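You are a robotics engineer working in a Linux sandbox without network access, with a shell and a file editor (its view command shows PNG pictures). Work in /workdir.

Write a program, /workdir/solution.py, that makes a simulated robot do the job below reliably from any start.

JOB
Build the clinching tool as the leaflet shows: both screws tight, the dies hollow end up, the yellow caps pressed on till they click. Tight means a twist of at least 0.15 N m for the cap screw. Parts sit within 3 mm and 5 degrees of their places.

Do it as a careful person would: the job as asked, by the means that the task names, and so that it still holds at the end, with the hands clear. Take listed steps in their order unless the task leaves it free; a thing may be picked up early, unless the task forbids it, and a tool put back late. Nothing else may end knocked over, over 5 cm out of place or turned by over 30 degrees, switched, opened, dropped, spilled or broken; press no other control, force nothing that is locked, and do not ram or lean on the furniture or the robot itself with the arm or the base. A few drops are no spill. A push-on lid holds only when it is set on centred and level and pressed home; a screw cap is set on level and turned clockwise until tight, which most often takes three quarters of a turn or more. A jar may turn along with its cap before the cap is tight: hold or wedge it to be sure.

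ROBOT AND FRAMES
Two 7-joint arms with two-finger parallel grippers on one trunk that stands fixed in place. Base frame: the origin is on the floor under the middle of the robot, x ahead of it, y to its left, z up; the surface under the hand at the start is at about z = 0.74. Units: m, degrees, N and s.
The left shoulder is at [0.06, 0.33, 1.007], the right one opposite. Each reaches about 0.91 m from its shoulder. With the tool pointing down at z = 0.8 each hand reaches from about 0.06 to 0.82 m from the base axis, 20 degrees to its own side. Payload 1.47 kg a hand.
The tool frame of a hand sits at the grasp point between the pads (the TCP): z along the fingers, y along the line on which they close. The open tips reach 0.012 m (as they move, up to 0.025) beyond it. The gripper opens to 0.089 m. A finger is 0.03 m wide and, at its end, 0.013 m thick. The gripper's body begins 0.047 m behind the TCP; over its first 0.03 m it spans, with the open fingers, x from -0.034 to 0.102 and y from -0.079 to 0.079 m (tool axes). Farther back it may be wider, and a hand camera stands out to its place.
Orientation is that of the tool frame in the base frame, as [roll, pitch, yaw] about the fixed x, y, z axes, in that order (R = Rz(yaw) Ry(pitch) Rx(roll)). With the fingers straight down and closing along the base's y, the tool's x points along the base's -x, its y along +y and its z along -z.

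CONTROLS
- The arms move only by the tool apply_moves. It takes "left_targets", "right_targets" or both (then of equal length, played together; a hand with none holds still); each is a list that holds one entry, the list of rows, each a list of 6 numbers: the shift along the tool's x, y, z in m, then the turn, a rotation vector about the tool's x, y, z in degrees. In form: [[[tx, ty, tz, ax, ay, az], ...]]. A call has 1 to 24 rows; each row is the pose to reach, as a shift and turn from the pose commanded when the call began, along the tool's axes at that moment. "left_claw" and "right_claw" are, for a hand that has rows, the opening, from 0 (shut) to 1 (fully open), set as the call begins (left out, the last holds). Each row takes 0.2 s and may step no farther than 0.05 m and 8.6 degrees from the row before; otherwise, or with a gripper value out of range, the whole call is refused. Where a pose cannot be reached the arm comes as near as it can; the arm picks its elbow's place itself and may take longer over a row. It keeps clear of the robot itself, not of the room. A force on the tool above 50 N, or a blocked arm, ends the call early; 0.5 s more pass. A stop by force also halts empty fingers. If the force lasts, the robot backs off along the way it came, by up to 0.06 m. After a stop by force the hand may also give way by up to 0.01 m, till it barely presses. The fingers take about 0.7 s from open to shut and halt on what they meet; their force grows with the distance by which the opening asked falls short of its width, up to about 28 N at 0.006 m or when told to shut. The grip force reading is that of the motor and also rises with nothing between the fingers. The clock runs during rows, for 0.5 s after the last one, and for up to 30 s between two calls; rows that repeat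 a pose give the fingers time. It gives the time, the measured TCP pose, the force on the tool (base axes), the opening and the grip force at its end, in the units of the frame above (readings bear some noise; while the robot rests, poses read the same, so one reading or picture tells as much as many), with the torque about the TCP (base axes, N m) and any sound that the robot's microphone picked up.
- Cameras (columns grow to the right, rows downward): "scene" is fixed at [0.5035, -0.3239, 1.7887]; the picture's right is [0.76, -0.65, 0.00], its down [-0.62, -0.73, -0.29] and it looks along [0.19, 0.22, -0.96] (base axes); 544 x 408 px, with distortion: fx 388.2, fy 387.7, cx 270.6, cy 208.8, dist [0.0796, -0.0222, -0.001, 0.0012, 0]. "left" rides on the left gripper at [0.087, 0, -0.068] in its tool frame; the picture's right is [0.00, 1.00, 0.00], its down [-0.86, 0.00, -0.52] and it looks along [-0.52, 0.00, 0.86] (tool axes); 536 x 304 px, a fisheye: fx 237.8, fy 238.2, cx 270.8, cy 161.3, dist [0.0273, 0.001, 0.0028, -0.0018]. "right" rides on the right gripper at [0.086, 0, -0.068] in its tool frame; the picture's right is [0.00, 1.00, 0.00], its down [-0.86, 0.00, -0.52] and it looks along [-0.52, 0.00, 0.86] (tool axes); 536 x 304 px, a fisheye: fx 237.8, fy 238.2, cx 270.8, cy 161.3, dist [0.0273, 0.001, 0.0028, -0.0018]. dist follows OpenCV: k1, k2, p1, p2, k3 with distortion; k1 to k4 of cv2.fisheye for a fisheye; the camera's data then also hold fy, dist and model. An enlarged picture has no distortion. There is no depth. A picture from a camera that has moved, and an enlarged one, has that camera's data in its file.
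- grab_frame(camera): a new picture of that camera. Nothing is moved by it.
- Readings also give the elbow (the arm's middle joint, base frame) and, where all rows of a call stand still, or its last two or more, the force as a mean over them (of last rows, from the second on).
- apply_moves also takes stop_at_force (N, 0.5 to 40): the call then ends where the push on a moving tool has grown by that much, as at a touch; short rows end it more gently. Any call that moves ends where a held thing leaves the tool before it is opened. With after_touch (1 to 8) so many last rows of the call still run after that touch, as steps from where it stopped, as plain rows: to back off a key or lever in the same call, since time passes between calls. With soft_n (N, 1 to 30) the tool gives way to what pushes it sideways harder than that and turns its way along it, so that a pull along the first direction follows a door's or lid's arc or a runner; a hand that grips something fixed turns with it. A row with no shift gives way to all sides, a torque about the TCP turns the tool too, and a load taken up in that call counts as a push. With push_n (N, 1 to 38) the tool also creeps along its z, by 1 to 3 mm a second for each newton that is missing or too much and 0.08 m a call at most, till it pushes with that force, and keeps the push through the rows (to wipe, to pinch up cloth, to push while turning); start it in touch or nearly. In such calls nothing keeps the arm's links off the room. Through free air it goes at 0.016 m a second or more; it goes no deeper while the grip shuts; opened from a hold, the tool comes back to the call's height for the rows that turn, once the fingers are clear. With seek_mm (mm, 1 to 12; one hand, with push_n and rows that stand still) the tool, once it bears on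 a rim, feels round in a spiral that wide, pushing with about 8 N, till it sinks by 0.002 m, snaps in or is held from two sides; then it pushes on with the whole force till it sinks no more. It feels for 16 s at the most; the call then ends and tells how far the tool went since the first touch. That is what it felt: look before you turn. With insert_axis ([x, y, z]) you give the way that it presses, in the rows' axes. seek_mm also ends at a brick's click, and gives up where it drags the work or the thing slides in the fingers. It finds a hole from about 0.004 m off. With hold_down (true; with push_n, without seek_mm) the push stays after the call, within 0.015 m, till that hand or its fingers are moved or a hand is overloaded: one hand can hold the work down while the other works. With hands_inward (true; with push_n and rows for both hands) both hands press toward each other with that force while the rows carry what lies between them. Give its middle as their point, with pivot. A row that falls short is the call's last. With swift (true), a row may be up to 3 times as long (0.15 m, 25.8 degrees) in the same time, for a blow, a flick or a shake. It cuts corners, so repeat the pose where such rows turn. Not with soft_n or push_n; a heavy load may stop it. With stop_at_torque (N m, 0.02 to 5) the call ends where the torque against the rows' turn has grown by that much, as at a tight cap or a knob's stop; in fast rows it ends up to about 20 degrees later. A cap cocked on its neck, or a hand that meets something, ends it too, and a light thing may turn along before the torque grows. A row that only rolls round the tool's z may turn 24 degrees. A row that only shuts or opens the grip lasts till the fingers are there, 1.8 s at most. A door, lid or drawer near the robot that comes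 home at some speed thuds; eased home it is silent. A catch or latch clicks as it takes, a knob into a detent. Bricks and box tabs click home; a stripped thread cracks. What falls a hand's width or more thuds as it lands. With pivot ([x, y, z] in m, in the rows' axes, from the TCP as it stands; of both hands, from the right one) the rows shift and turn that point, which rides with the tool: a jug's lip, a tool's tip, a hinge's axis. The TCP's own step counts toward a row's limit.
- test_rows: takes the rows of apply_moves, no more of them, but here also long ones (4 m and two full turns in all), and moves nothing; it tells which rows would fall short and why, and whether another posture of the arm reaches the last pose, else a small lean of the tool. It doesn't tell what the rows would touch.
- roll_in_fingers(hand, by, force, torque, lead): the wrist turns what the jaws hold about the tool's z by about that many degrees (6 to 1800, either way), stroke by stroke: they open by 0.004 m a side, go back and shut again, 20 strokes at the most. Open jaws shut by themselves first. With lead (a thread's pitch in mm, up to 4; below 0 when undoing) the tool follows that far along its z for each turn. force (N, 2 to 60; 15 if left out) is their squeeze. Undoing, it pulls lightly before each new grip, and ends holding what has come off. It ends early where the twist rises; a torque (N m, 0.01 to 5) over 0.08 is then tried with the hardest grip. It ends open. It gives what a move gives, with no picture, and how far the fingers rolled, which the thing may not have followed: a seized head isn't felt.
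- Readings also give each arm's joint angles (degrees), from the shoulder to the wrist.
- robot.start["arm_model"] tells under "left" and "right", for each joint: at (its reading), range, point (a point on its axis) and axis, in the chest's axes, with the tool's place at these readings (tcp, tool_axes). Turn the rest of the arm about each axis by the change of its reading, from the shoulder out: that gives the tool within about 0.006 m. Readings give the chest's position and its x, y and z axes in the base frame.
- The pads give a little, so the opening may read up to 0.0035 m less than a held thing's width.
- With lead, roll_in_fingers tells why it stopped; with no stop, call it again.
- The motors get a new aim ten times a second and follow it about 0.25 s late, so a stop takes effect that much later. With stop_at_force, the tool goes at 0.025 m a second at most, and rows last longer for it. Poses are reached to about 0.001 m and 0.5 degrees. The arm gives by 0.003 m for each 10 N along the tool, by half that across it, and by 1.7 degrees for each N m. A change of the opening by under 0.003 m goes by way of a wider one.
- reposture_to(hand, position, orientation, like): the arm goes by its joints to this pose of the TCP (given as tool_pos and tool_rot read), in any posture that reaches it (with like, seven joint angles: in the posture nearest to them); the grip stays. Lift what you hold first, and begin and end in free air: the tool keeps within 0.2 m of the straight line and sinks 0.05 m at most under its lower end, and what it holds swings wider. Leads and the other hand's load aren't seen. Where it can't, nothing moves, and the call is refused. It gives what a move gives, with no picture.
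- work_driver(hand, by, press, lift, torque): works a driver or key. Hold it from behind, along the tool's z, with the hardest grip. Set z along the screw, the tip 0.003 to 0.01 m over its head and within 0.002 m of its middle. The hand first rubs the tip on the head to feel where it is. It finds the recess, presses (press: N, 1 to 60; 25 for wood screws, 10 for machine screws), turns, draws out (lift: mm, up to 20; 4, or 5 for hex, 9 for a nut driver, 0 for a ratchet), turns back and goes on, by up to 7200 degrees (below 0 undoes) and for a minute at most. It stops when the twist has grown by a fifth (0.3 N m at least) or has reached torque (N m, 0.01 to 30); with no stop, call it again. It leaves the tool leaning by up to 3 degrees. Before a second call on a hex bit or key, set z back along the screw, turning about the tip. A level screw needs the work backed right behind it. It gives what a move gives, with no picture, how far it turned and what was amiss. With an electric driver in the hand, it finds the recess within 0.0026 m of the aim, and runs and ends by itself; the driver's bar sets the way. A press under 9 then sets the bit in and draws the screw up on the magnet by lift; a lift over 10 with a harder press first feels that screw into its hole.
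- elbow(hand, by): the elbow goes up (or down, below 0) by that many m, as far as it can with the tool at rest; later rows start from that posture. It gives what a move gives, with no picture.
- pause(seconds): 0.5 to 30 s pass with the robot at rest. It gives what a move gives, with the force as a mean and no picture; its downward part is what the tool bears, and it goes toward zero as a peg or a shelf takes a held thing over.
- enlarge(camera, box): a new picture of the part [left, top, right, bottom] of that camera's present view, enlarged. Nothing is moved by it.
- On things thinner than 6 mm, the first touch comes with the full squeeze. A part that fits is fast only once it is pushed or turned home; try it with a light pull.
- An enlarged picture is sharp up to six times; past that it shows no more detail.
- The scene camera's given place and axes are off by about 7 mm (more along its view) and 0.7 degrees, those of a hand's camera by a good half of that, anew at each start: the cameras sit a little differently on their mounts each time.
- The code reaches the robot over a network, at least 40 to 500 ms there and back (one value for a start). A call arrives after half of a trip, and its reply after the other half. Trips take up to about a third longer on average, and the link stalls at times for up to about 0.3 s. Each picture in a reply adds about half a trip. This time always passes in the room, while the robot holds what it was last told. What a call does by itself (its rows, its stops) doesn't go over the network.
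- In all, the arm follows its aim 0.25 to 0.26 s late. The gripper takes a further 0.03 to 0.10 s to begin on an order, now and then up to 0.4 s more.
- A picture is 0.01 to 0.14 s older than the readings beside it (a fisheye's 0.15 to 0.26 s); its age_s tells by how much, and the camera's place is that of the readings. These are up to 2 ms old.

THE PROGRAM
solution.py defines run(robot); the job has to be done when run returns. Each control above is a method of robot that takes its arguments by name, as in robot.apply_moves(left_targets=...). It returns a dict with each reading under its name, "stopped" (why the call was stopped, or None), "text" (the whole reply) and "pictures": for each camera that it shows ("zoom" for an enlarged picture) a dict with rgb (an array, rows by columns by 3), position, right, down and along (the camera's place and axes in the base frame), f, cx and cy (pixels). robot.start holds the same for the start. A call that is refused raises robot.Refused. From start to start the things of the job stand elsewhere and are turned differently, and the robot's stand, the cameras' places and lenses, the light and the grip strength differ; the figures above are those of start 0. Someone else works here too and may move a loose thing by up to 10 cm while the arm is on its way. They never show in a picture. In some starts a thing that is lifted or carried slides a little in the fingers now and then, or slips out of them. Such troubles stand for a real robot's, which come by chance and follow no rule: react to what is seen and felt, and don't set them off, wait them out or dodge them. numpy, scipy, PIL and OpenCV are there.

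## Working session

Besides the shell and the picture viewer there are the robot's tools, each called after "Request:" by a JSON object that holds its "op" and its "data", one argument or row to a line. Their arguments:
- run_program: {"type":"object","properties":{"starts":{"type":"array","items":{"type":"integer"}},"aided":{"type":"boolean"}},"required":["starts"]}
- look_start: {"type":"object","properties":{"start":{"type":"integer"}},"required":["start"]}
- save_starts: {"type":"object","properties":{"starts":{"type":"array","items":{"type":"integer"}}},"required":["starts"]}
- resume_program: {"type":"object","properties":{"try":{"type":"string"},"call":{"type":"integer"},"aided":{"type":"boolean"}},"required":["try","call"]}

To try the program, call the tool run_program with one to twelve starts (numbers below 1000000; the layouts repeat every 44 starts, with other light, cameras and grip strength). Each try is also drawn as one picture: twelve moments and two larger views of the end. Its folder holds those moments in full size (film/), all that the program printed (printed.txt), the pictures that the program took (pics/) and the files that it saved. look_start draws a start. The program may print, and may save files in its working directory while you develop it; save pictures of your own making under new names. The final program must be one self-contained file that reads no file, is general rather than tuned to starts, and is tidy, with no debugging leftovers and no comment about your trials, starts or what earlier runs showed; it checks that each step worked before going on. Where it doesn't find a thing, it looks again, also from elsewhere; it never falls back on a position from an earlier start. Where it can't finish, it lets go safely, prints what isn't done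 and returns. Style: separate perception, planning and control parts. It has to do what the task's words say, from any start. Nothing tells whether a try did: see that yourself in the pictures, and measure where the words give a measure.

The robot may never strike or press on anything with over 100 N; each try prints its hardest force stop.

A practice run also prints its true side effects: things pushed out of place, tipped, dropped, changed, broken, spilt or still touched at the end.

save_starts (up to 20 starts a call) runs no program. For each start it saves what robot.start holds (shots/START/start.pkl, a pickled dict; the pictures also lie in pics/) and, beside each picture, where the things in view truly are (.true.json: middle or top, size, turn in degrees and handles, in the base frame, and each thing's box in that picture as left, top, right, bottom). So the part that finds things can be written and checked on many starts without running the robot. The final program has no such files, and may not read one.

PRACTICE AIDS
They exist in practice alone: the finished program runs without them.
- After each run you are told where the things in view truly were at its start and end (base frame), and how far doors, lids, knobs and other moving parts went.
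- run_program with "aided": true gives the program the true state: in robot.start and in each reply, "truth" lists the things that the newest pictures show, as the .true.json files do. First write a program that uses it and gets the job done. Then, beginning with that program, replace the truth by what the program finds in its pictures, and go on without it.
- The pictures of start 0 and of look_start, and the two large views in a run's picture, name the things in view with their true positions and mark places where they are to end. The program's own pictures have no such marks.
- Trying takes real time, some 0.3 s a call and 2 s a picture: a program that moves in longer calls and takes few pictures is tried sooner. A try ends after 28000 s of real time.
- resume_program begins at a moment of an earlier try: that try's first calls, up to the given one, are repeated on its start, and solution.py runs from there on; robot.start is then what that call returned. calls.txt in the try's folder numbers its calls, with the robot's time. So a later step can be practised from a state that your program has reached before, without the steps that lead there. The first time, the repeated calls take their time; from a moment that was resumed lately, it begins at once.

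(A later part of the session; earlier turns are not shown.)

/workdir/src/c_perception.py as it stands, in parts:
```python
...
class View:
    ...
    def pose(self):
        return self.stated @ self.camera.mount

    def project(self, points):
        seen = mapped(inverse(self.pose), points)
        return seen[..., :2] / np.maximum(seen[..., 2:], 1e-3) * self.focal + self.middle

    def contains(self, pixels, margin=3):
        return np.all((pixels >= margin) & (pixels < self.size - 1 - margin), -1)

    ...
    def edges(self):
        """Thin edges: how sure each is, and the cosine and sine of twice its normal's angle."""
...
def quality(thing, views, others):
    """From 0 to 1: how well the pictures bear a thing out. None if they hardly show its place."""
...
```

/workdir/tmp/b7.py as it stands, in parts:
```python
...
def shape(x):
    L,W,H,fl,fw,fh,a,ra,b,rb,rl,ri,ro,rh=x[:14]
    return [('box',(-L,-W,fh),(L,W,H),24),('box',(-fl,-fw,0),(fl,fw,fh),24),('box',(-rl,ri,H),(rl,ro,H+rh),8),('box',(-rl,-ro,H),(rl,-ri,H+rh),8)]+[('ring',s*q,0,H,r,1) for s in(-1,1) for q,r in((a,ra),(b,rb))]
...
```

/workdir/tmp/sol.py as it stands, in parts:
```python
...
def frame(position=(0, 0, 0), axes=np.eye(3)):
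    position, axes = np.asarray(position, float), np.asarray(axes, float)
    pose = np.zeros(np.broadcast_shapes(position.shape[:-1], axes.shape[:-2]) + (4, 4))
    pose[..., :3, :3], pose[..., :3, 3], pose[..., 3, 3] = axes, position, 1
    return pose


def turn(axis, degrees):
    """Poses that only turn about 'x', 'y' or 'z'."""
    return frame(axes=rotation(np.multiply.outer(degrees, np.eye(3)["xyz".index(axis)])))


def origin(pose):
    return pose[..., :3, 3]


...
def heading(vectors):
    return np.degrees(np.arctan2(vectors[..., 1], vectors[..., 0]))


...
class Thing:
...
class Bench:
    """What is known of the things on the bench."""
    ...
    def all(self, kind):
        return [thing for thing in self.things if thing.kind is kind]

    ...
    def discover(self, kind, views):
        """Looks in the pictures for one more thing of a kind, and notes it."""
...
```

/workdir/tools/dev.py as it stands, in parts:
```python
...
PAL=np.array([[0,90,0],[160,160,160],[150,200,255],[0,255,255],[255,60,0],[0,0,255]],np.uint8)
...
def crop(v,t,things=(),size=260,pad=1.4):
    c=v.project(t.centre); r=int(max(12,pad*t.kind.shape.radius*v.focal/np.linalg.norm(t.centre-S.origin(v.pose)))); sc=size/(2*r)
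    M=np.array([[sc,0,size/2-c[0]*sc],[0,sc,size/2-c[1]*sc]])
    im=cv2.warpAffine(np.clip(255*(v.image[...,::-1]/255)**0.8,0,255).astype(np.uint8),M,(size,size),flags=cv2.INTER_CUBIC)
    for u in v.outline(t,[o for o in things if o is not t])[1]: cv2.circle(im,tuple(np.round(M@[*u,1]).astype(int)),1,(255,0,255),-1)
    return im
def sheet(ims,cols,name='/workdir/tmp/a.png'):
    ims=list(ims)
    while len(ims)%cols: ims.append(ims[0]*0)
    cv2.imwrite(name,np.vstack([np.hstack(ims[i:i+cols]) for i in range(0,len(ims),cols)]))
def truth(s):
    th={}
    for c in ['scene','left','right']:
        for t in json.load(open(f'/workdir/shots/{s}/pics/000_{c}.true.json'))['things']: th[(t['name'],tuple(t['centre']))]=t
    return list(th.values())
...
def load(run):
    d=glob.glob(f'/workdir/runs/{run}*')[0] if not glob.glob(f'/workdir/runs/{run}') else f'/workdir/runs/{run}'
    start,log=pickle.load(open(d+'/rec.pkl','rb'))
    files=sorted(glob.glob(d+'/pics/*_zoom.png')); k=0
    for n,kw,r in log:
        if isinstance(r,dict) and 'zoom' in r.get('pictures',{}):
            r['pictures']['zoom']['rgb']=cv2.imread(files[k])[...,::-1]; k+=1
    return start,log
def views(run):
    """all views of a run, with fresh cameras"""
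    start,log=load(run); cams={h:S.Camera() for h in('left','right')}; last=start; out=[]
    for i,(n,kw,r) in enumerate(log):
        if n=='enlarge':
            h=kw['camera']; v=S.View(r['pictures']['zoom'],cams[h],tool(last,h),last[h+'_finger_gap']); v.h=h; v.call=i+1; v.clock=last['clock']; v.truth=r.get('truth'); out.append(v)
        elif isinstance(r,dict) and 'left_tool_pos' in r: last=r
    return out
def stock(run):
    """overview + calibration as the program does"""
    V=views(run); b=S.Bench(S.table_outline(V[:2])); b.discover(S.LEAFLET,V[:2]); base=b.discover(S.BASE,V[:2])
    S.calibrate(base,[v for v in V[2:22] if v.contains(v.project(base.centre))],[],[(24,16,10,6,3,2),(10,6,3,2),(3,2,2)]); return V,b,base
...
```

```bash
cd /workdir; cat src/f_arm.py src/g_job.py src/h_run.py; cat tools/dev.py tools/tail.py tools/build.sh tmp/t2.py tmp/dev1.py
```

```text
# ======================================================================================
# Control
# ======================================================================================

class Trouble(Exception):
    """Something did not work out. The step may be tried again."""


class Arm:
    """One arm. Every move is given from the measured pose, so that errors don't add up."""

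    def __init__(self, robot, side, readings):
        self.robot, self.side, self.readings = robot, side, readings
        self.outward = 1 if side == "left" else -1
        self.reach = Reach(np.add(readings["chest position"], readings["arm_model"][side]["point"][0]))
        self.camera, self.lens = Camera(), readings["pictures"][side]
        self.eye = frame(CAMERA_PLACE, axes(self.tool).T @ np.stack([self.lens[k] for k in ("right", "down", "along")], 1))
        self.load = None            # the thing held
        self.grip = None            # its pose in the tool's axes
        self.grasp = None
        self.sounds = ""

    @property
    def tool(self):
        turned = Rotation.from_euler("xyz", self.readings[self.side + "_tool_rot"], degrees=True)
        return frame(self.readings[self.side + "_tool_pos"], turned.as_matrix())

    @property
    def gap(self):
        return self.readings[self.side + "_finger_gap"]

    @property
    def force(self):
        return np.array(self.readings.get(self.side + "_mean force", self.readings[self.side + "_wrist_force"]))

    @property
    def torque(self):
        return np.array(self.readings[self.side + "_ft_torque"])

    def _act(self, control, **arguments):
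        """Runs a control that moves the arm. Returns why it was stopped, if it was."""
        try:
            reply = getattr(self.robot, control)(**arguments)
        except self.robot.Refused as refusal:
            raise Trouble(f"the robot refused a move ({refusal})") from None
        self.readings.clear()
        self.readings.update(reply)
        self.sounds += str(reply.get("heard", ""))
        if self.load:
            self.load.pose = self.tool @ self.grip
            if "left the tool" in (reply["stopped"] or "") or self.gap < self.grasp.widths - 0.0055:
                name, self.load = self.load.kind.name, None
                raise Trouble(f"the {name} has slipped out of the fingers")
        return reply["stopped"]

    def _play(self, rows, gap=None, **options):
        if gap is not None:
            options[self.side + "_claw"] = float(min(gap / FULL_GAP, 1))
        return self._act("apply_moves", **{self.side + "_targets": [np.round(rows, 6).tolist()]}, **options)

    @staticmethod
    def _rows(start, poses):
        steps = inverse(start) @ np.array(poses)
        return np.c_[origin(steps), rotation_vector(axes(steps))]

    def follow(self, poses, stride=0.048, sweep=8.4, rest=0, **options):
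        """Goes through poses in straight lines, then rests for some rows. Returns why it was stopped, if it was."""
        path = [self.tool]
        for pose in poses:
            count = max(1, int(np.ceil(rows_needed(path[-1], pose, stride, sweep))))
            rows = np.outer(np.arange(1, count + 1) / count, self._rows(path[-1], [pose]))
            path += list(path[-1] @ frame(rows[:, :3], rotation(rows[:, 3:])))
        path += path[-1:] * rest
        for first in range(0, len(path) - 1, 21):
            stopped = self._play(self._rows(path[first], path[first + 1:first + 22]), **options)
            if stopped:
                return stopped
        return None

    def go(self, *poses, **options):
        """Goes through free air."""
        stopped = self.follow(poses, **options)
        if stopped:
            raise Trouble(f"the {self.side} arm was stopped ({stopped})")
        if rows_needed(self.tool, poses[-1], 0.009, 2.5) > 1:
            self.reach.refused.append(poses[-1])
            raise Trouble(f"the {self.side} arm fell short")

    def flight(self, relief, target, start=None):
        start = self.tool if start is None else start
        if self.load:
            return self.reach.flight(relief, start, target, self.grasp.widths, mapped(self.grip, self.load.kind.shape.cloud))
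        return self.reach.flight(relief, start, target, FULL_GAP)

    def fly(self, relief, target, **options):
        """Goes up, across and down, with a pause in each corner."""
        path = self.flight(relief, target)
        self.go(path[0], *path[:-1], *path[-2:], rest=2, **options)

    def trim(self, target, tolerance=0.0005):
        """Takes out what friction in the joints leaves of the way."""
        for _ in range(5):
            if rows_needed(self.tool, target, tolerance, 0.5) < 1:
                break
            self.go(target, stride=0.01, rest=1)

    def touch(self, target, force, stride=0.002):
        """Goes slowly toward a pose until something pushes back. True if something did."""
        return bool(self.follow([target], stride, rest=2, stop_at_force=force))

    def feel(self, force):
        """Presses straight down and feels round for the hole that the load bears beside."""
        self._play(np.zeros((3, 6)), push_n=force, seek_mm=3, insert_axis=(-self.tool[2, :3]).tolist())

    def ease(self):
        """Gives way to the force on the tool."""
        self.follow([shifted(self.tool, self.force * [0.00015, 0.00015, 0.0003])], rest=2)

    def roll(self, degrees, lead=0.0, **options):
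        """Turns the tool about its own z, and advances it like a screw."""
        count = int(np.ceil(abs(degrees) / 23))
        return self._play(np.outer(np.arange(1, count + 1) / count, [0, 0, lead * degrees / 360, 0, 0, degrees]), **options)

    def set_gap(self, gap):
        self._play(np.zeros((3, 6)), gap)

    def shortfall(self, poses):
        """The first of some poses, taken in turn, that the arm would not get to; None if it gets to all."""
        poses = np.array(poses)
        poses = poses[np.unique(np.linspace(0, len(poses) - 1, 24).round().astype(int))]
        try:
            reply = self.robot.test_rows(**{self.side + "_targets": [self._rows(self.tool, poses).tolist()]})
        except self.robot.Refused:
            return poses[-1]
        row = re.search(r"\d+", str(reply.get(self.side + " hand would fall short", "")))
        return poses[int(row.group()) - 1] if row else None

    def reposture(self, tool):
        """Goes by its joints to a pose high over the bench, and there has its elbow up and its wrist unwound."""
        azimuth = heading(origin(tool) - self.reach.shoulder)
        self._act("reposture_to", hand=self.side, position=origin(tool).tolist(),
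                  orientation=Rotation.from_matrix(axes(tool)).as_euler("xyz", degrees=True).tolist(),
                  like=[float(-self.outward * azimuth), -15, 0, 115, 0, 80, 0])

    def raise_elbow(self):
        aside = unit(np.cross(UP, origin(self.tool) - self.reach.shoulder))
        if abs((self.readings[self.side + "_elbow"] - self.reach.shoulder) @ aside) > 0.07:
            self._act("elbow", hand=self.side, by=0.2)

    def look(self, points=None, margin=10):
        """An enlarged picture of what is round some points, or of nearly all that the camera sees."""
        size, middle = np.array(self.lens["rgb"].shape[1::-1]), np.array([self.lens["cx"], self.lens["cy"]])
        half = np.array([200, size[1] / 2])
        if points is not None:
            seen = mapped(inverse(self.tool @ self.eye), points)
            pixels = middle + unit(seen[:, :2]) * self.lens["f"] * np.radians(angle(seen, UP))[:, None]
            middle = (pixels.min(0) + pixels.max(0)) / 2
            half = np.minimum(half, max(np.ptp(pixels, axis=0).max() / 2 + margin, 45))
        middle = np.clip(middle, half, size - half)
        reply = self.robot.enlarge(camera=self.side, box=np.r_[middle - half, middle + half].round().astype(int).tolist())
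        return View(reply["pictures"]["zoom"], self.camera, self.tool, self.gap)


def ring(point, radius):
    return point + radius * circle(radius, 1)


class Eyes:
    """Moves the empty hands about to look at the bench."""

    def __init__(self, arms):
        self.arms, self.bench, self.base = arms, None, None
        self.active = None

    @staticmethod
    def pose_of(arm, x, y, z, yaw, lean):
        return frame((x, arm.outward * y, z)) @ turn("z", arm.outward * yaw) @ turn("x", 180) @ turn("y", lean)

    def park(self, arm):
        home = self.pose_of(arm, 0.38, 0.55, 1.1, 34, 5)
        if rows_needed(arm.tool, home) > 1:
            arm.fly(Relief(self.bench.things if self.bench else []), home, gap=FULL_GAP)
            arm.reposture(home)

    def use(self, arm):
        """Takes the other arm out of this one's way."""
        for other in self.arms:
            if other is not arm:
                self.park(other)
        self.active = arm
        arm.raise_elbow()

    def view(self, points, distance, direction=-UP, arms=None, spin=None):
        """A list with a picture of some points, or an empty one if no camera can get there."""
        relief, point = Relief(self.bench.things), (points.min(0) + points.max(0)) / 2
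        for _ in range(5):
            options = [(cost + (arm is not self.active), arm, tool) for arm in arms or self.arms
                       for cost, tool in viewpoints(arm.reach, relief, arm.tool, point, distance, direction, spin)[:1]]
            if not options:
                break
            _, arm, tool = min(options, key=lambda option: option[0])
            self.use(arm)
            if arm.shortfall(arm.flight(relief, tool)) is None:
                arm.fly(relief, tool, gap=FULL_GAP)
                return [arm.look(points)]
            arm.reach.refused.append(tool)
        return []

    def views_round(self, points, distance, count=2, first=90):
        """Pictures of some points from several sides."""
        sides = first + np.arange(count) * 360 / count
        return [view for side in sides for view in self.view(points, distance, mapped(turn("z", side), [0.42, 0, -1]))]

    def sweep(self, xs, ys, arms=None):
        """Overlapping pictures from above."""
        views = []
        for column, y in enumerate(ys):
            for x in xs[::-1 if column % 2 else 1]:
                views += self.view(ring(np.array([x, y, TABLE_HEIGHT]), 0.215), 0.44, arms=arms)
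        return views

    def find_base(self):
        """The first look, from high up: the bench, the leaflet and the base."""
        for arm in self.arms:
            arm.go(shifted(arm.tool, max(1.11 - arm.tool[2, 3], 0) * UP), gap=FULL_GAP)
        for arm in self.arms:
            arm.reposture(self.pose_of(arm, 0.42, 0.42, 1.14, 14, 10))
        views = []
        for stance in (0.48, 0.17, 1.16, -20, 40), (0.5, 0.3, 1.18, -35, 30), (0.46, 0.2, 1.2, -10, 15):
            for arm in self.arms:
                arm.go(self.pose_of(arm, *stance), rest=2)
                views.append(arm.look())
            self.bench = Bench(table_outline(views))
            leaflet = self.bench.discover(LEAFLET, views)
            self.base = self.bench.discover(BASE, views)
            if leaflet and self.base:
                return views
        raise Trouble("the base and the leaflet were not found")

    def take_stock(self):
        """Finds everything, and learns on the base how the cameras sit."""
        overview = self.find_base()
        x, y, _ = self.base.centre
        close, survey = [], []
        for arm in self.arms:
            for spin, slant in (-100, 0.4), (-30, 0), (30, 0.4), (100, 0):
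                direction = slant * unit((self.base.centre - arm.reach.shoulder) * [1, 1, 0]) - UP
                close += self.view(self.base.hull, 0.28, direction, [arm], spin)
            survey += self.sweep([x - 0.07, x + 0.17], y + 0.06 + arm.outward * np.array([0.09, 0.27, 0.45]), [arm])
        if any(sum(view.camera is arm.camera for view in close) < 2 for arm in self.arms):
            raise Trouble("the base could not be seen well enough")
        calibrate(self.base, close, [])
        self.bench.track(self.bench.all(LEAFLET)[0], overview)
        self.bench.complete(close + survey)
        calibrate(self.base, close, self.bench.others(self.base))

    def search_for(self, kind, near=None):
        """A loose thing of a kind: one that is known, else one found near a point, else one found anywhere."""
        low, high = self.bench.outline.min(0), self.bench.outline.max(0)
        searches = [] if near is None else [
            lambda: self.views_round(ring(near, 0.16), 0.33), lambda: self.views_round(ring(near, 0.25), 0.4, 3, 0)]
        searches += [lambda shift=shift: self.sweep(np.arange(low[0] + 0.12 + shift, min(high[0], 0.95), 0.22),
                                                    np.arange(low[1] + 0.12 + shift, high[1], 0.2)) for shift in (0, 0.08)]
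        for take_views in searches:
            if sum(thing.kind is kind for thing in self.bench.things) == kind.count:
                break
            self.bench.review(take_views())
        return [thing for thing in self.bench.all(kind) if thing.loose]


def run(robot):
    pass
import sys,glob,pickle,json,time,types
import numpy as np, cv2
sys.path.insert(0,'/workdir/tools')
def source(): return ''.join(open(f).read() for f in sorted(glob.glob('/workdir/src/*.py')))
open('/workdir/tmp/sol.py','w').write(source())
sys.path.insert(0,'/workdir/tmp')
import sol as S
from scipy.spatial.transform import Rotation as Rot
np.set_printoptions(precision=4,suppress=True,linewidth=170)
def tool(r,h): return S.frame(r[h+'_tool_pos'],Rot.from_euler('xyz',r[h+'_tool_rot'],degrees=True).as_matrix())
def oldviews(run,cams=None):
    cams=cams or {h:S.Camera() for h in ('left','right')}; out=[]
    for e in pickle.load(open(f'/workdir/runs/{run}/log.pkl','rb')):
        if e[0]=='pic' and e[1]!='scene':
            _,h,tag,pic,r=e; v=S.View(pic,cams[h],tool(r,h),r[h+'_finger_gap']); v.tag=tag; v.h=h; out.append(v)
    return out
PAL=np.array([[0,90,0],[160,160,160],[150,200,255],[0,255,255],[255,60,0],[0,0,255]],np.uint8)
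def pic(v,things=(),sc=1,others=None):
    im=cv2.resize(np.clip(255*(v.image[...,::-1]/255)**0.8,0,255).astype(np.uint8),None,fx=sc,fy=sc,interpolation=cv2.INTER_CUBIC if sc>1 else cv2.INTER_AREA)
    for t in things:
        for u in v.outline(t,[o for o in (things if others is None else others) if o is not t])[1]:
            a,b=np.round((u+0.5)*sc-0.5).astype(int)
            if sc>=2: cv2.circle(im,(a,b),1,(255,0,255),-1)
            else: im[min(b,im.shape[0]-1),min(a,im.shape[1]-1)]=(255,0,255)
    return im
def crop(v,t,things=(),size=260,pad=1.4):
    c=v.project(t.centre); r=int(max(12,pad*t.kind.shape.radius*v.focal/np.linalg.norm(t.centre-S.origin(v.pose)))); sc=size/(2*r)
    M=np.array([[sc,0,size/2-c[0]*sc],[0,sc,size/2-c[1]*sc]])
    im=cv2.warpAffine(np.clip(255*(v.image[...,::-1]/255)**0.8,0,255).astype(np.uint8),M,(size,size),flags=cv2.INTER_CUBIC)
    for u in v.outline(t,[o for o in things if o is not t])[1]: cv2.circle(im,tuple(np.round(M@[*u,1]).astype(int)),1,(255,0,255),-1)
    return im
def sheet(ims,cols,name='/workdir/tmp/a.png'):
    ims=list(ims)
    while len(ims)%cols: ims.append(ims[0]*0)
    cv2.imwrite(name,np.vstack([np.hstack(ims[i:i+cols]) for i in range(0,len(ims),cols)]))
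def truth(s):
    th={}
    for c in ['scene','left','right']:
        for t in json.load(open(f'/workdir/shots/{s}/pics/000_{c}.true.json'))['things']: th[(t['name'],tuple(t['centre']))]=t
    return list(th.values())
class Refused(Exception): pass
def load(run):
    d=glob.glob(f'/workdir/runs/{run}*')[0] if not glob.glob(f'/workdir/runs/{run}') else f'/workdir/runs/{run}'
    start,log=pickle.load(open(d+'/rec.pkl','rb'))
    files=sorted(glob.glob(d+'/pics/*_zoom.png')); k=0
    for n,kw,r in log:
        if isinstance(r,dict) and 'zoom' in r.get('pictures',{}):
            r['pictures']['zoom']['rgb']=cv2.imread(files[k])[...,::-1]; k+=1
    return start,log
def views(run):
    """all views of a run, with fresh cameras"""
    start,log=load(run); cams={h:S.Camera() for h in('left','right')}; last=start; out=[]
    for i,(n,kw,r) in enumerate(log):
        if n=='enlarge':
            h=kw['camera']; v=S.View(r['pictures']['zoom'],cams[h],tool(last,h),last[h+'_finger_gap']); v.h=h; v.call=i+1; v.clock=last['clock']; v.truth=r.get('truth'); out.append(v)
        elif isinstance(r,dict) and 'left_tool_pos' in r: last=r
    return out
def stock(run):
    """overview + calibration as the program does"""
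    V=views(run); b=S.Bench(S.table_outline(V[:2])); b.discover(S.LEAFLET,V[:2]); base=b.discover(S.BASE,V[:2])
    S.calibrate(base,[v for v in V[2:22] if v.contains(v.project(base.centre))],[],[(24,16,10,6,3,2),(10,6,3,2),(3,2,2)]); return V,b,base
class Replay:
    def __init__(s,run,upto=None):
        s.start,s.log=load(run); s.i=0; s.Refused=Refused; s.upto=upto or len(s.log)
    def __getattr__(s,name):
        def call(**kw):
            if s.i>=s.upto: raise KeyboardInterrupt('end')
            n,k,r=s.log[s.i]; s.i+=1
            if n!=name: raise KeyboardInterrupt(f'diverged at {s.i}: {n} vs {name}')
            if isinstance(r,str): raise Refused(r)
            return r
        return call
NAMES={'die block':'die block','clinch die':'die','guide pillar':'pillar','die spring':'spring','punch plate':'punch plate','cap screw':'cap screw','stop cap':'yellow cap','t-handle hex key':'hex key'}
def compare(things,tr,qs=None):
    out=[]
    for t in things:
        if not t.kind.holds: continue
        c=[x for x in tr if NAMES.get(x['name'])==t.kind.name]
        x=min(c,key=lambda x:np.linalg.norm(t.centre-x['centre'])); e=(t.centre-x['centre'])*1000
        out.append('%s %s%.1f%s T%.0f/%d'%(t.kind.name.split()[-1][:5],'' if qs is None else 'q%.2f '%qs[id(t)],np.linalg.norm(e),'!!' if np.linalg.norm(e)>4 else '',S.tilt(t.pose),x['tilt']))
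    return ' | '.join(out)


# ---- development tail ----
import pickle as _pickle, traceback as _tb, time as _time
class _Rec:
    def __init__(s, robot):
        s._r=robot; s.start=robot.start; s.Refused=robot.Refused; s.log=[]; s.clock=0
    def __getattr__(s,name):
        f=getattr(s._r,name)
        def call(**kw):
            try: r=f(**kw)
            except s.Refused as e:
                s.log.append((name,kw,str(e))); raise
            q={k:v for k,v in r.items() if k!='pictures'}
            s.clock=r.get('clock',s.clock)
            if r.get('pictures'): q['pictures']={c:{k:v for k,v in p.items() if k!='rgb'} for c,p in r['pictures'].items()}
            s.log.append((name,kw,q))
            return r
        return call
_run=run
def run(robot):
    global REC
    REC=_Rec(robot)
    try: (_dev if '_dev' in globals() else _run)(REC)
    except Exception: _tb.print_exc(file=__import__('sys').stdout)
    finally: _pickle.dump((robot.start,REC.log),open('rec.pkl','wb'))
#!/bin/sh
# build.sh [extra dev file]
cat /workdir/src/*.py /workdir/tools/tail.py $1 > /workdir/solution.py
python3 -m py_compile /workdir/solution.py && echo built
exec(open('/workdir/tools/dev.py').read())
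for run in sys.argv[1:]:
    s=int(run.split('start')[1]); V,b,base=stock(run); vs=V[2:22]
    t=time.time(); b.track(b.all(S.LEAFLET)[0],V[:2]); tm=[]
    for k in S.KINDS:
        t0=time.time(); b.complete(vs,[k]); tm.append(round(time.time()-t0,1))
    qs={id(t):S.quality(t,vs,b.others(t)) or 0 for t in b.things}
    print(run,len(b.things),'t',tm,[(t.kind.name,round(float(qs[id(t)]),2)) for t in b.things if not t.kind.holds])
    print('   ',compare(b.things,truth(s),qs))
def _dev(robot):
    readings=dict(robot.start); arms=[Arm(robot,s,readings) for s in('left','right')]
    eyes=Eyes(arms)
    Bench.complete=lambda *a,**k:None
    eyes.take_stock()
    print('t',robot.clock,origin(eyes.base.pose).round(4),[len(a.reach.refused) for a in arms])
    # close views of the fixtures
    b=eyes.base.centre*[1,1,0]
    for p,r in (((-0.03,-0.382,0.8),0.08),((0.1,-0.29,0.75),0.1),((0.1,0.31,0.75),0.14)):
        eyes.views_round(ring(b+p,r),0.25,3,0)
    for a in arms: eyes.park(a)
    out=[]
    for a in arms[:1]:
        for x,y in (0.24,0.25),(0.28,0.33),(0.33,0.3),(0.26,0.18),(0.27,0.07),(0.26,0.5):
            line=''
            for lean in(-45,-30,-15,0,15,30):
                T=frame((x,y,0.77))@turn('z',heading(np.array([x-0.06,y-0.33])))@turn('x',180)@turn('y',lean)
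                path=a.flight(Relief([]),T)
                q=robot.test_rows(left_targets=[a._rows(a.tool,path[-24:]).tolist()])
                line+=' %d:%.2f%s'%(lean,np.linalg.norm(a.reach.wrist(T)[0]-a.reach.shoulder),'X' if 'left hand would fall short' in q else '')
            print(x,y,line)
```

```bash
cd /workdir; ls runs | tail -8; (timeout 560 python3 tmp/t2.py 016_start0 016_start1 > tmp/o1.txt 2>&1 &) ; timeout 560 python3 tmp/t2.py 016_start7 016_start13; cat tmp/o1.txt
```

```text
015_start5
015_start6
015_start7
015_start9
016_start0
016_start1
016_start13
016_start7
016_start7 17 t [3.5, 2.2, 1.1, 1.5, 23.6, 10.6, 5.4, 22.4, 4.8, 5.1, 30.7] [('leaflet', 0.69), ('base', 0.91), ('rack', 0.85), ('rest', 0.85), ('key holder', 0.79)]
    key q0.46 13.3!! T11/1 | plate q0.84 0.9 T41/41 | block q0.84 0.4 T0/0 | sprin q0.88 0.6 T0/0 | sprin q0.82 0.9 T0/0 | pilla q0.79 0.5 T0/0 | cap q0.86 0.8 T0/0 | cap q0.83 1.1 T0/0 | die q0.91 0.6 T0/0 | die q0.87 1.3 T180/0 | screw q0.72 0.9 T0/0 | screw q0.72 0.9 T0/0
016_start13 16 t [2.7, 2.0, 0.9, 1.7, 18.9, 11.5, 4.6, 13.9, 9.4, 7.6, 67.7] [('leaflet', 0.81), ('base', 0.91), ('rack', 0.83), ('rest', 0.86), ('key holder', 0.6)]
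    key q0.66 4.9!! T0/1 | plate q0.86 0.3 T35/36 | block q0.89 0.3 T0/0 | sprin q0.89 0.7 T0/0 | sprin q0.85 0.4 T0/0 | cap q0.88 0.4 T0/0 | cap q0.84 0.4 T0/0 | die q0.88 0.3 T0/0 | die q0.82 0.6 T0/0 | screw q0.53 8.9!! T99/82 | screw q0.42 13.6!! T103/81
016_start0 17 t [3.1, 2.4, 1.3, 1.9, 21.9, 12.9, 4.9, 30.7, 3.7, 6.4, 28.0] [('leaflet', 0.39), ('base', 0.87), ('rack', 0.82), ('rest', 0.86), ('key holder', 0.8)]
    key q0.41 22.8!! T17/1 | plate q0.84 0.2 T0/0 | block q0.88 0.4 T0/0 | sprin q0.82 0.4 T0/0 | sprin q0.82 0.4 T0/0 | pilla q0.44 240.6!! T3/0 | cap q0.87 0.5 T0/0 | cap q0.82 0.4 T0/0 | die q0.88 0.5 T0/0 | die q0.80 0.3 T0/0 | screw q0.77 0.5 T0/0 | screw q0.68 0.4 T0/0
016_start1 17 t [3.2, 1.9, 0.8, 1.6, 21.6, 12.3, 5.2, 25.7, 7.8, 3.1, 40.7] [('leaflet', 0.77), ('base', 0.92), ('rack', 0.82), ('rest', 0.87), ('key holder', 0.83)]
    key q0.73 1.4 T4/1 | plate q0.85 0.5 T12/12 | block q0.86 0.5 T0/0 | sprin q0.87 0.9 T0/0 | sprin q0.85 0.1 T0/0 | pilla q0.45 719.2!! T14/0 | cap q0.87 0.7 T0/0 | cap q0.86 0.4 T0/0 | die q0.94 0.4 T0/0 | die q0.87 0.7 T0/0 | screw q0.71 0.8 T0/0 | screw q0.45 20.7!! T180/33
```

View /workdir/start0/pics/000_scene.png

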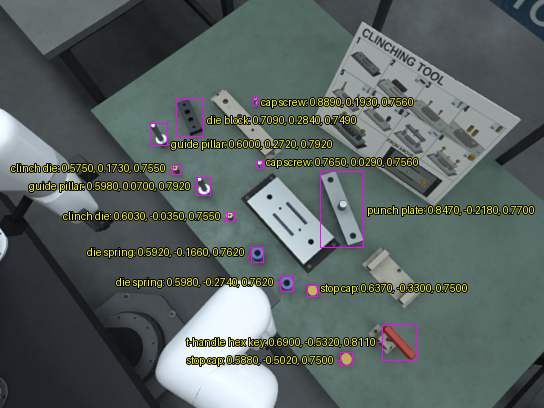

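```bash
cd /workdir; cat > tmp/t3.py <<'EOF'
exec(open('/workdir/tools/dev.py').read())
import os
def cached(run):
    f=f'/workdir/tmp/cal_{run}.pkl'
    if not os.path.exists(f):
        V,b,base=stock(run)
        pickle.dump(({h:next(v.camera.mount for v in V if v.h==h) for h in('left','right')},[(t.kind.name,t.pose) for t in b.things],b.outline),open(f,'wb'))
    m,th,o=pickle.load(open(f,'rb')); V=views(run)
    for v in V: v.camera.mount=m[v.h]
    b=S.Bench(o); K={k.name:k for k in (*S.KINDS,S.BASE,S.LEAFLET)}
    b.things=[S.Thing(K[n],p) for n,p in th]
    return V,b,b.all(S.BASE)[0]
EOF
cat tmp/t3.py | tail -n +2 >> tools/dev.py
cat > tmp/t3.py <<'EOF'
exec(open('/workdir/tools/dev.py').read())
ims=[]
for run in ('016_start0','016_start13'):
    s=int(run.split('start')[1]); V,b,base=cached(run)
    for x in truth(s):
        if x['name']=='guide pillar':
            t=S.Thing(S.PILLAR,S.frame([*x['centre'][:2],0.74])); row=[]
            vs=[v for v in V[2:22] if v.contains(v.project(t.centre),20)]
            print(x['centre'],len(vs),[round(S.quality(t,[v],[]) or 0,2) for v in vs])
            for v in vs[:6]:
                c=v.project(t.centre); r=int(1.2*t.kind.shape.radius*v.focal/np.linalg.norm(t.centre-S.origin(v.pose))); sc=200/(2*r)
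                M=np.array([[sc,0,100-c[0]*sc],[0,sc,100-c[1]*sc]])
                a=cv2.warpAffine(np.clip(255*(v.image[...,::-1]/255)**0.8,0,255).astype(np.uint8),M,(200,200),flags=cv2.INTER_CUBIC)
                l=cv2.warpAffine(np.maximum(PAL[v.labels]//2,np.uint8(v.edges[...,:1]*255)),M,(200,200),flags=cv2.INTER_NEAREST)
                row.append(np.vstack([a,l]))
            ims+=row+[row[0]*0]*(6-len(row))
sheet(ims,6)
EOF
python3 tmp/t3.py
```

```text
[0.598, 0.07, 0.792] 3 [np.float32(0.83), np.float32(0.77), np.float32(0.61)]
[0.6, 0.272, 0.792] 3 [0, np.float32(0.83), np.float32(0.86)]
[0.382, 0.335, 0.792] 3 [np.float32(0.84), np.float32(0.8), np.float32(0.75)]
[0.384, 0.455, 0.792] 3 [np.float32(0.7), np.float32(0.84), np.float32(0.77)]
```

View /workdir/tmp/a.png

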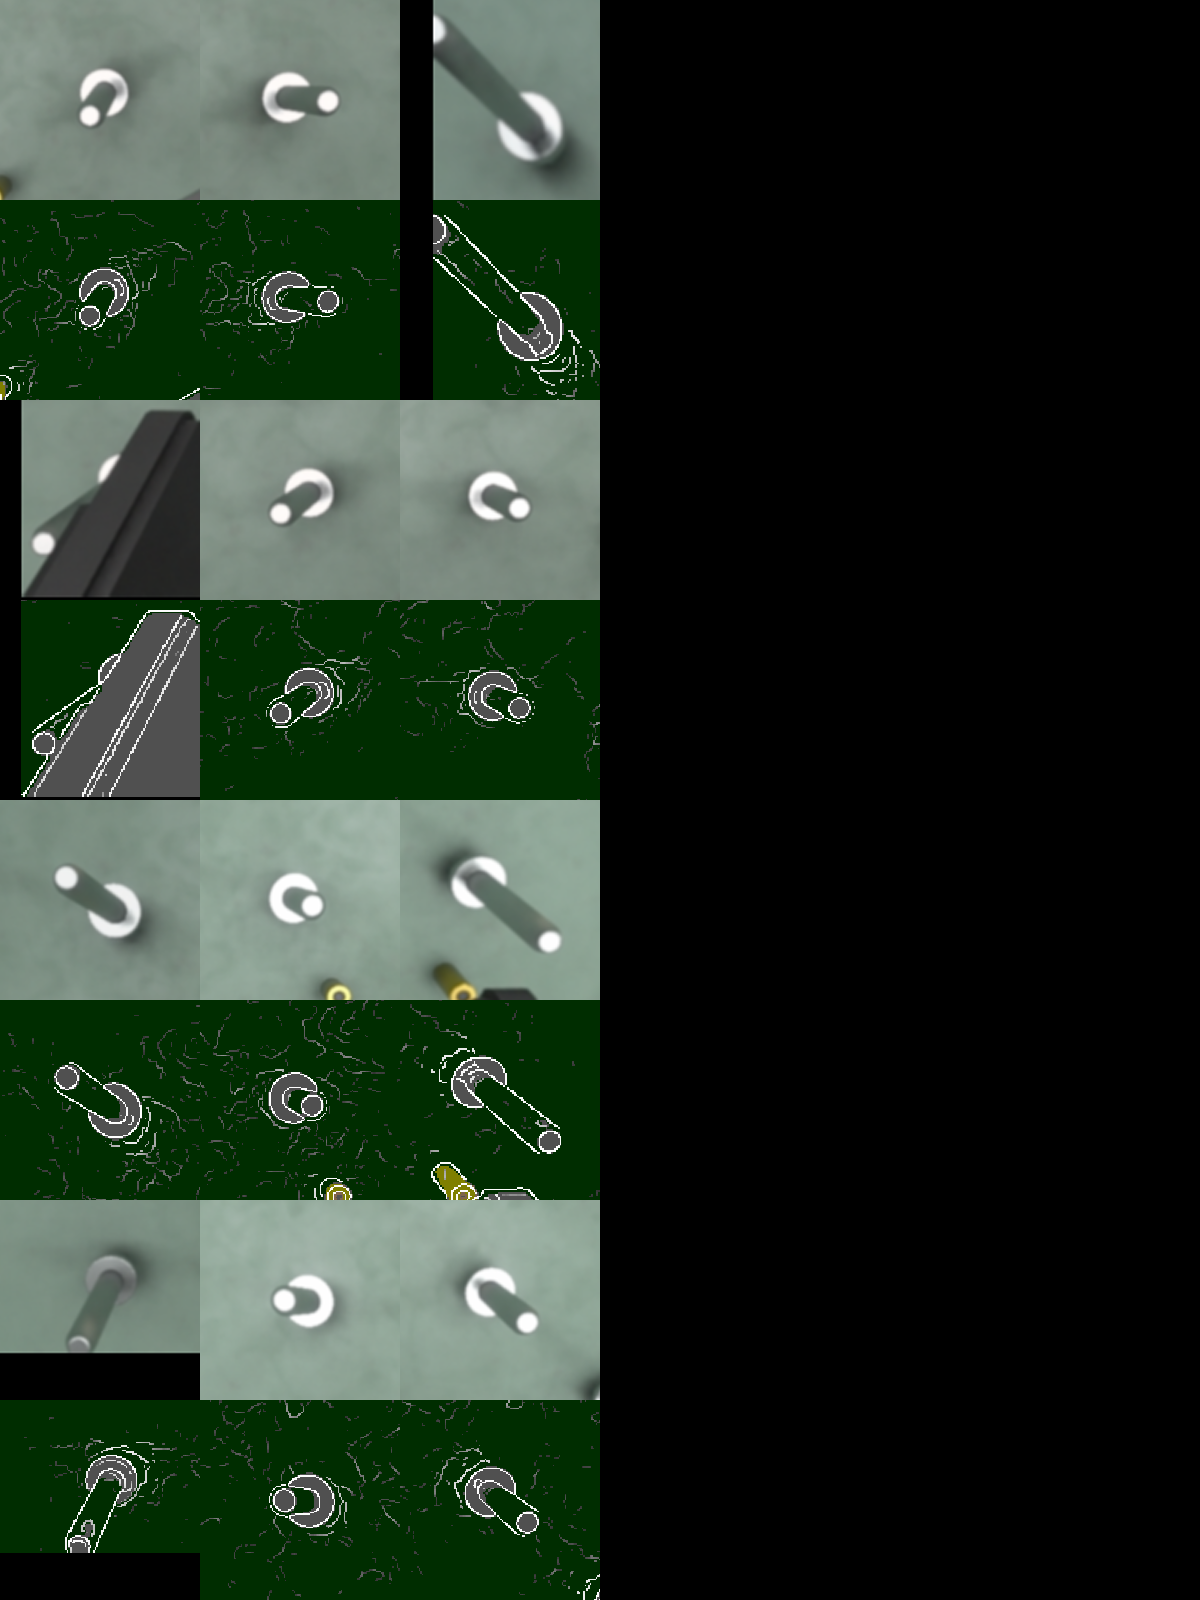

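```bash
cd /workdir; cat > tmp/t3.py <<'EOF'
exec(open('/workdir/tools/dev.py').read())
ims=[]
for run in ('016_start0','016_start7','016_start13'):
    s=int(run.split('start')[1]); V,b,base=cached(run)
    h=b.discover(S.HOLDER,V[2:22]); 
    for x in truth(s):
        if 'key' in x['name']:
            print(x, S.origin(h.pose), S.heading(h.pose[:3,0]))
            t=S.Thing(S.KEY,S.frame([*x['centre'][:2],0.743])@S.turn('z',x['turn']))
            vs=[v for v in V[2:25] if v.contains(v.project(t.centre),20)]
            print([round(float(S.quality(t,[v],[h]) or 0),2) for v in vs])
            row=[crop(v,t,[h],220,1.1) for v in vs[:6]]
            ims+=row+[row[0]*0]*(6-len(row))
sheet(ims,6)
EOF
python3 tmp/t3.py
```

```text
{'name': 't-handle hex key', 'centre': [0.69, -0.532, 0.811], 'size': [0.084, 0.018, 0.134], 'yaw': -90.0, 'tilt': 1, 'foot_top_z': [0.743, 0.879], 'box': [110, 204, 156, 248]} [0.8123 0.0567 0.74  ] 87.42393362441159Traceback (most recent call last):
  File "/workdir/tmp/t3.py", line 9, in <module>
    t=S.Thing(S.KEY,S.frame([*x['centre'][:2],0.743])@S.turn('z',x['turn']))
                                                                 ~^^^^^^^^
KeyError: 'turn'
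```

View /workdir/tmp/a.png

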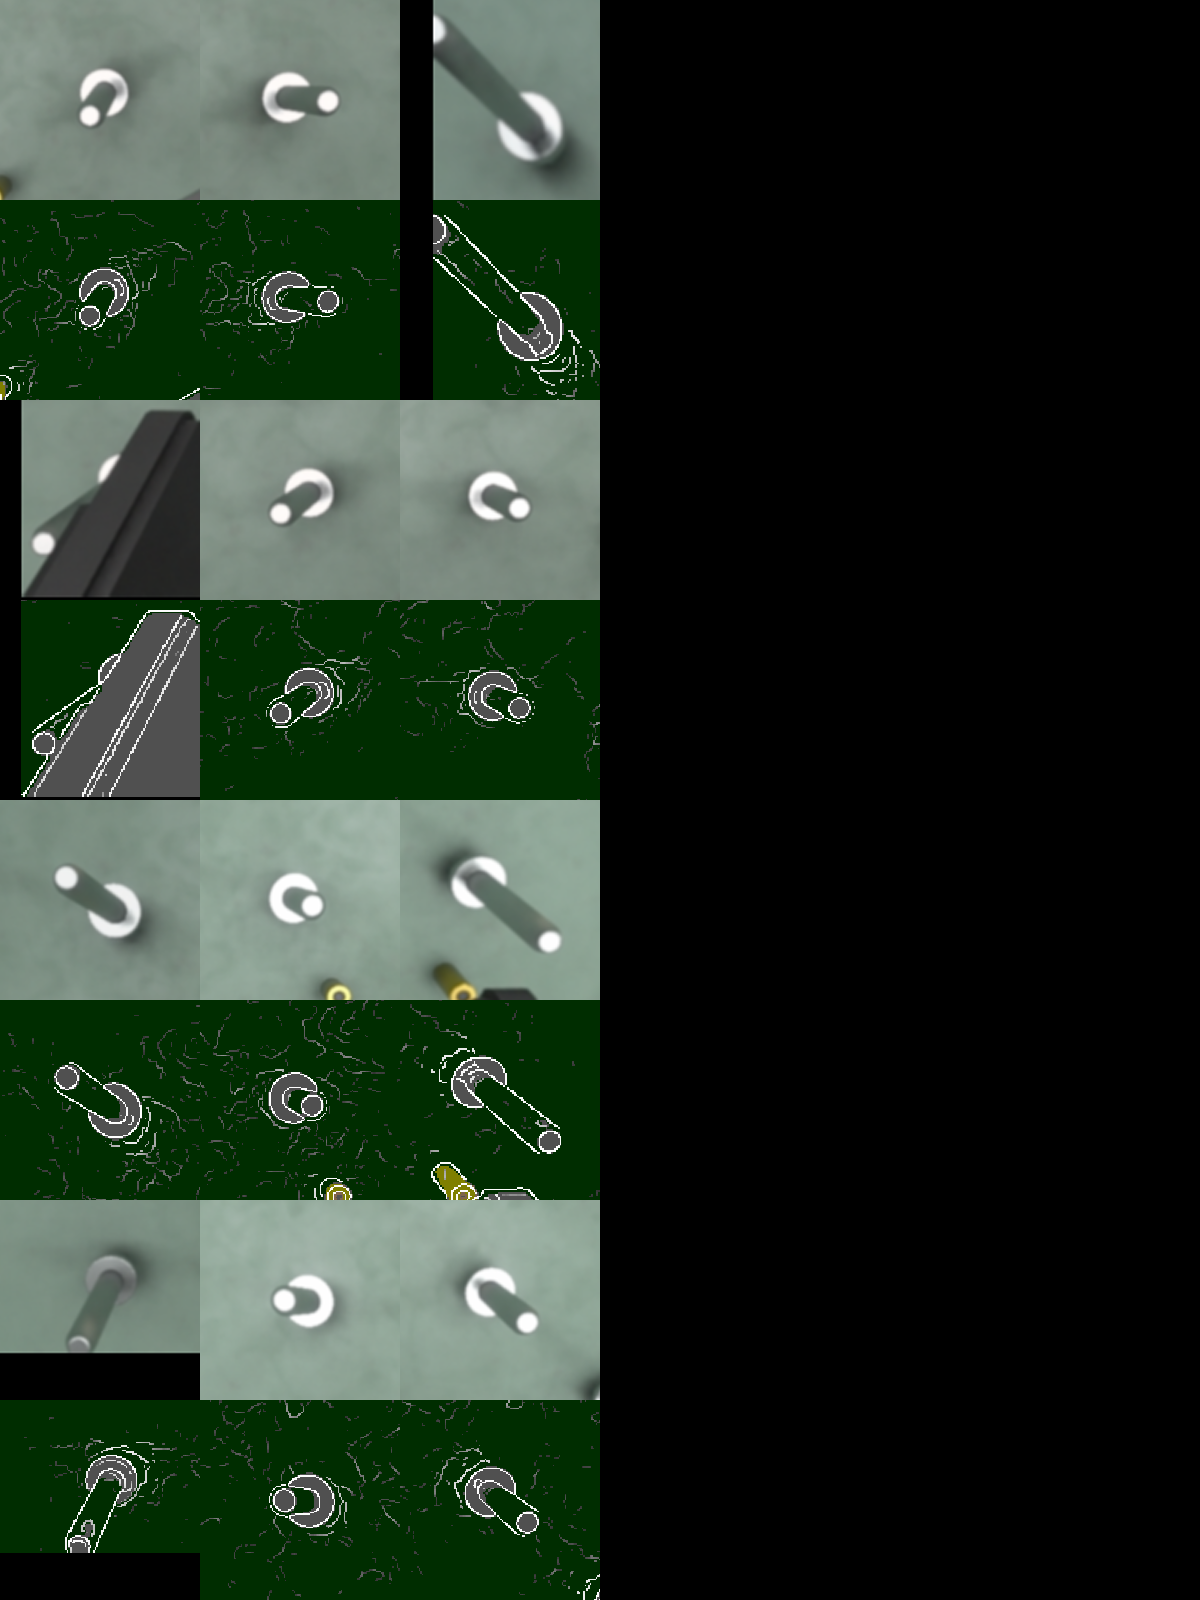

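```bash
cd /workdir; sed -i "s/x\['turn'\]/x['yaw']/; s/h=b.discover(S.HOLDER/b.complete(V[2:22],[S.RACK,S.REST]); h=b.discover(S.HOLDER/; s/print(x, /print(x['centre'],x['yaw'],/" tmp/t3.py; python3 tmp/t3.py
```

```text
[0.69, -0.532, 0.811] -90.0 [ 0.6898 -0.5304  0.74  ] 90.1517131774417
[0.0, 0.54, 0.53, 0.59, 0.67, 0.54, 0.26]
[0.44, -0.282, 0.811] -90.0 [ 0.4393 -0.2799  0.74  ] 90.19059273156289
[0.59, 0.53, 0.65, 0.3, 0.7, 0.65]
[0.39, -0.332, 0.811] -90.0 [ 0.3901 -0.3302  0.74  ] 90.14359941339053
[0.56, 0.78, 0.82, 0.46, 0.65, 0.55]
```

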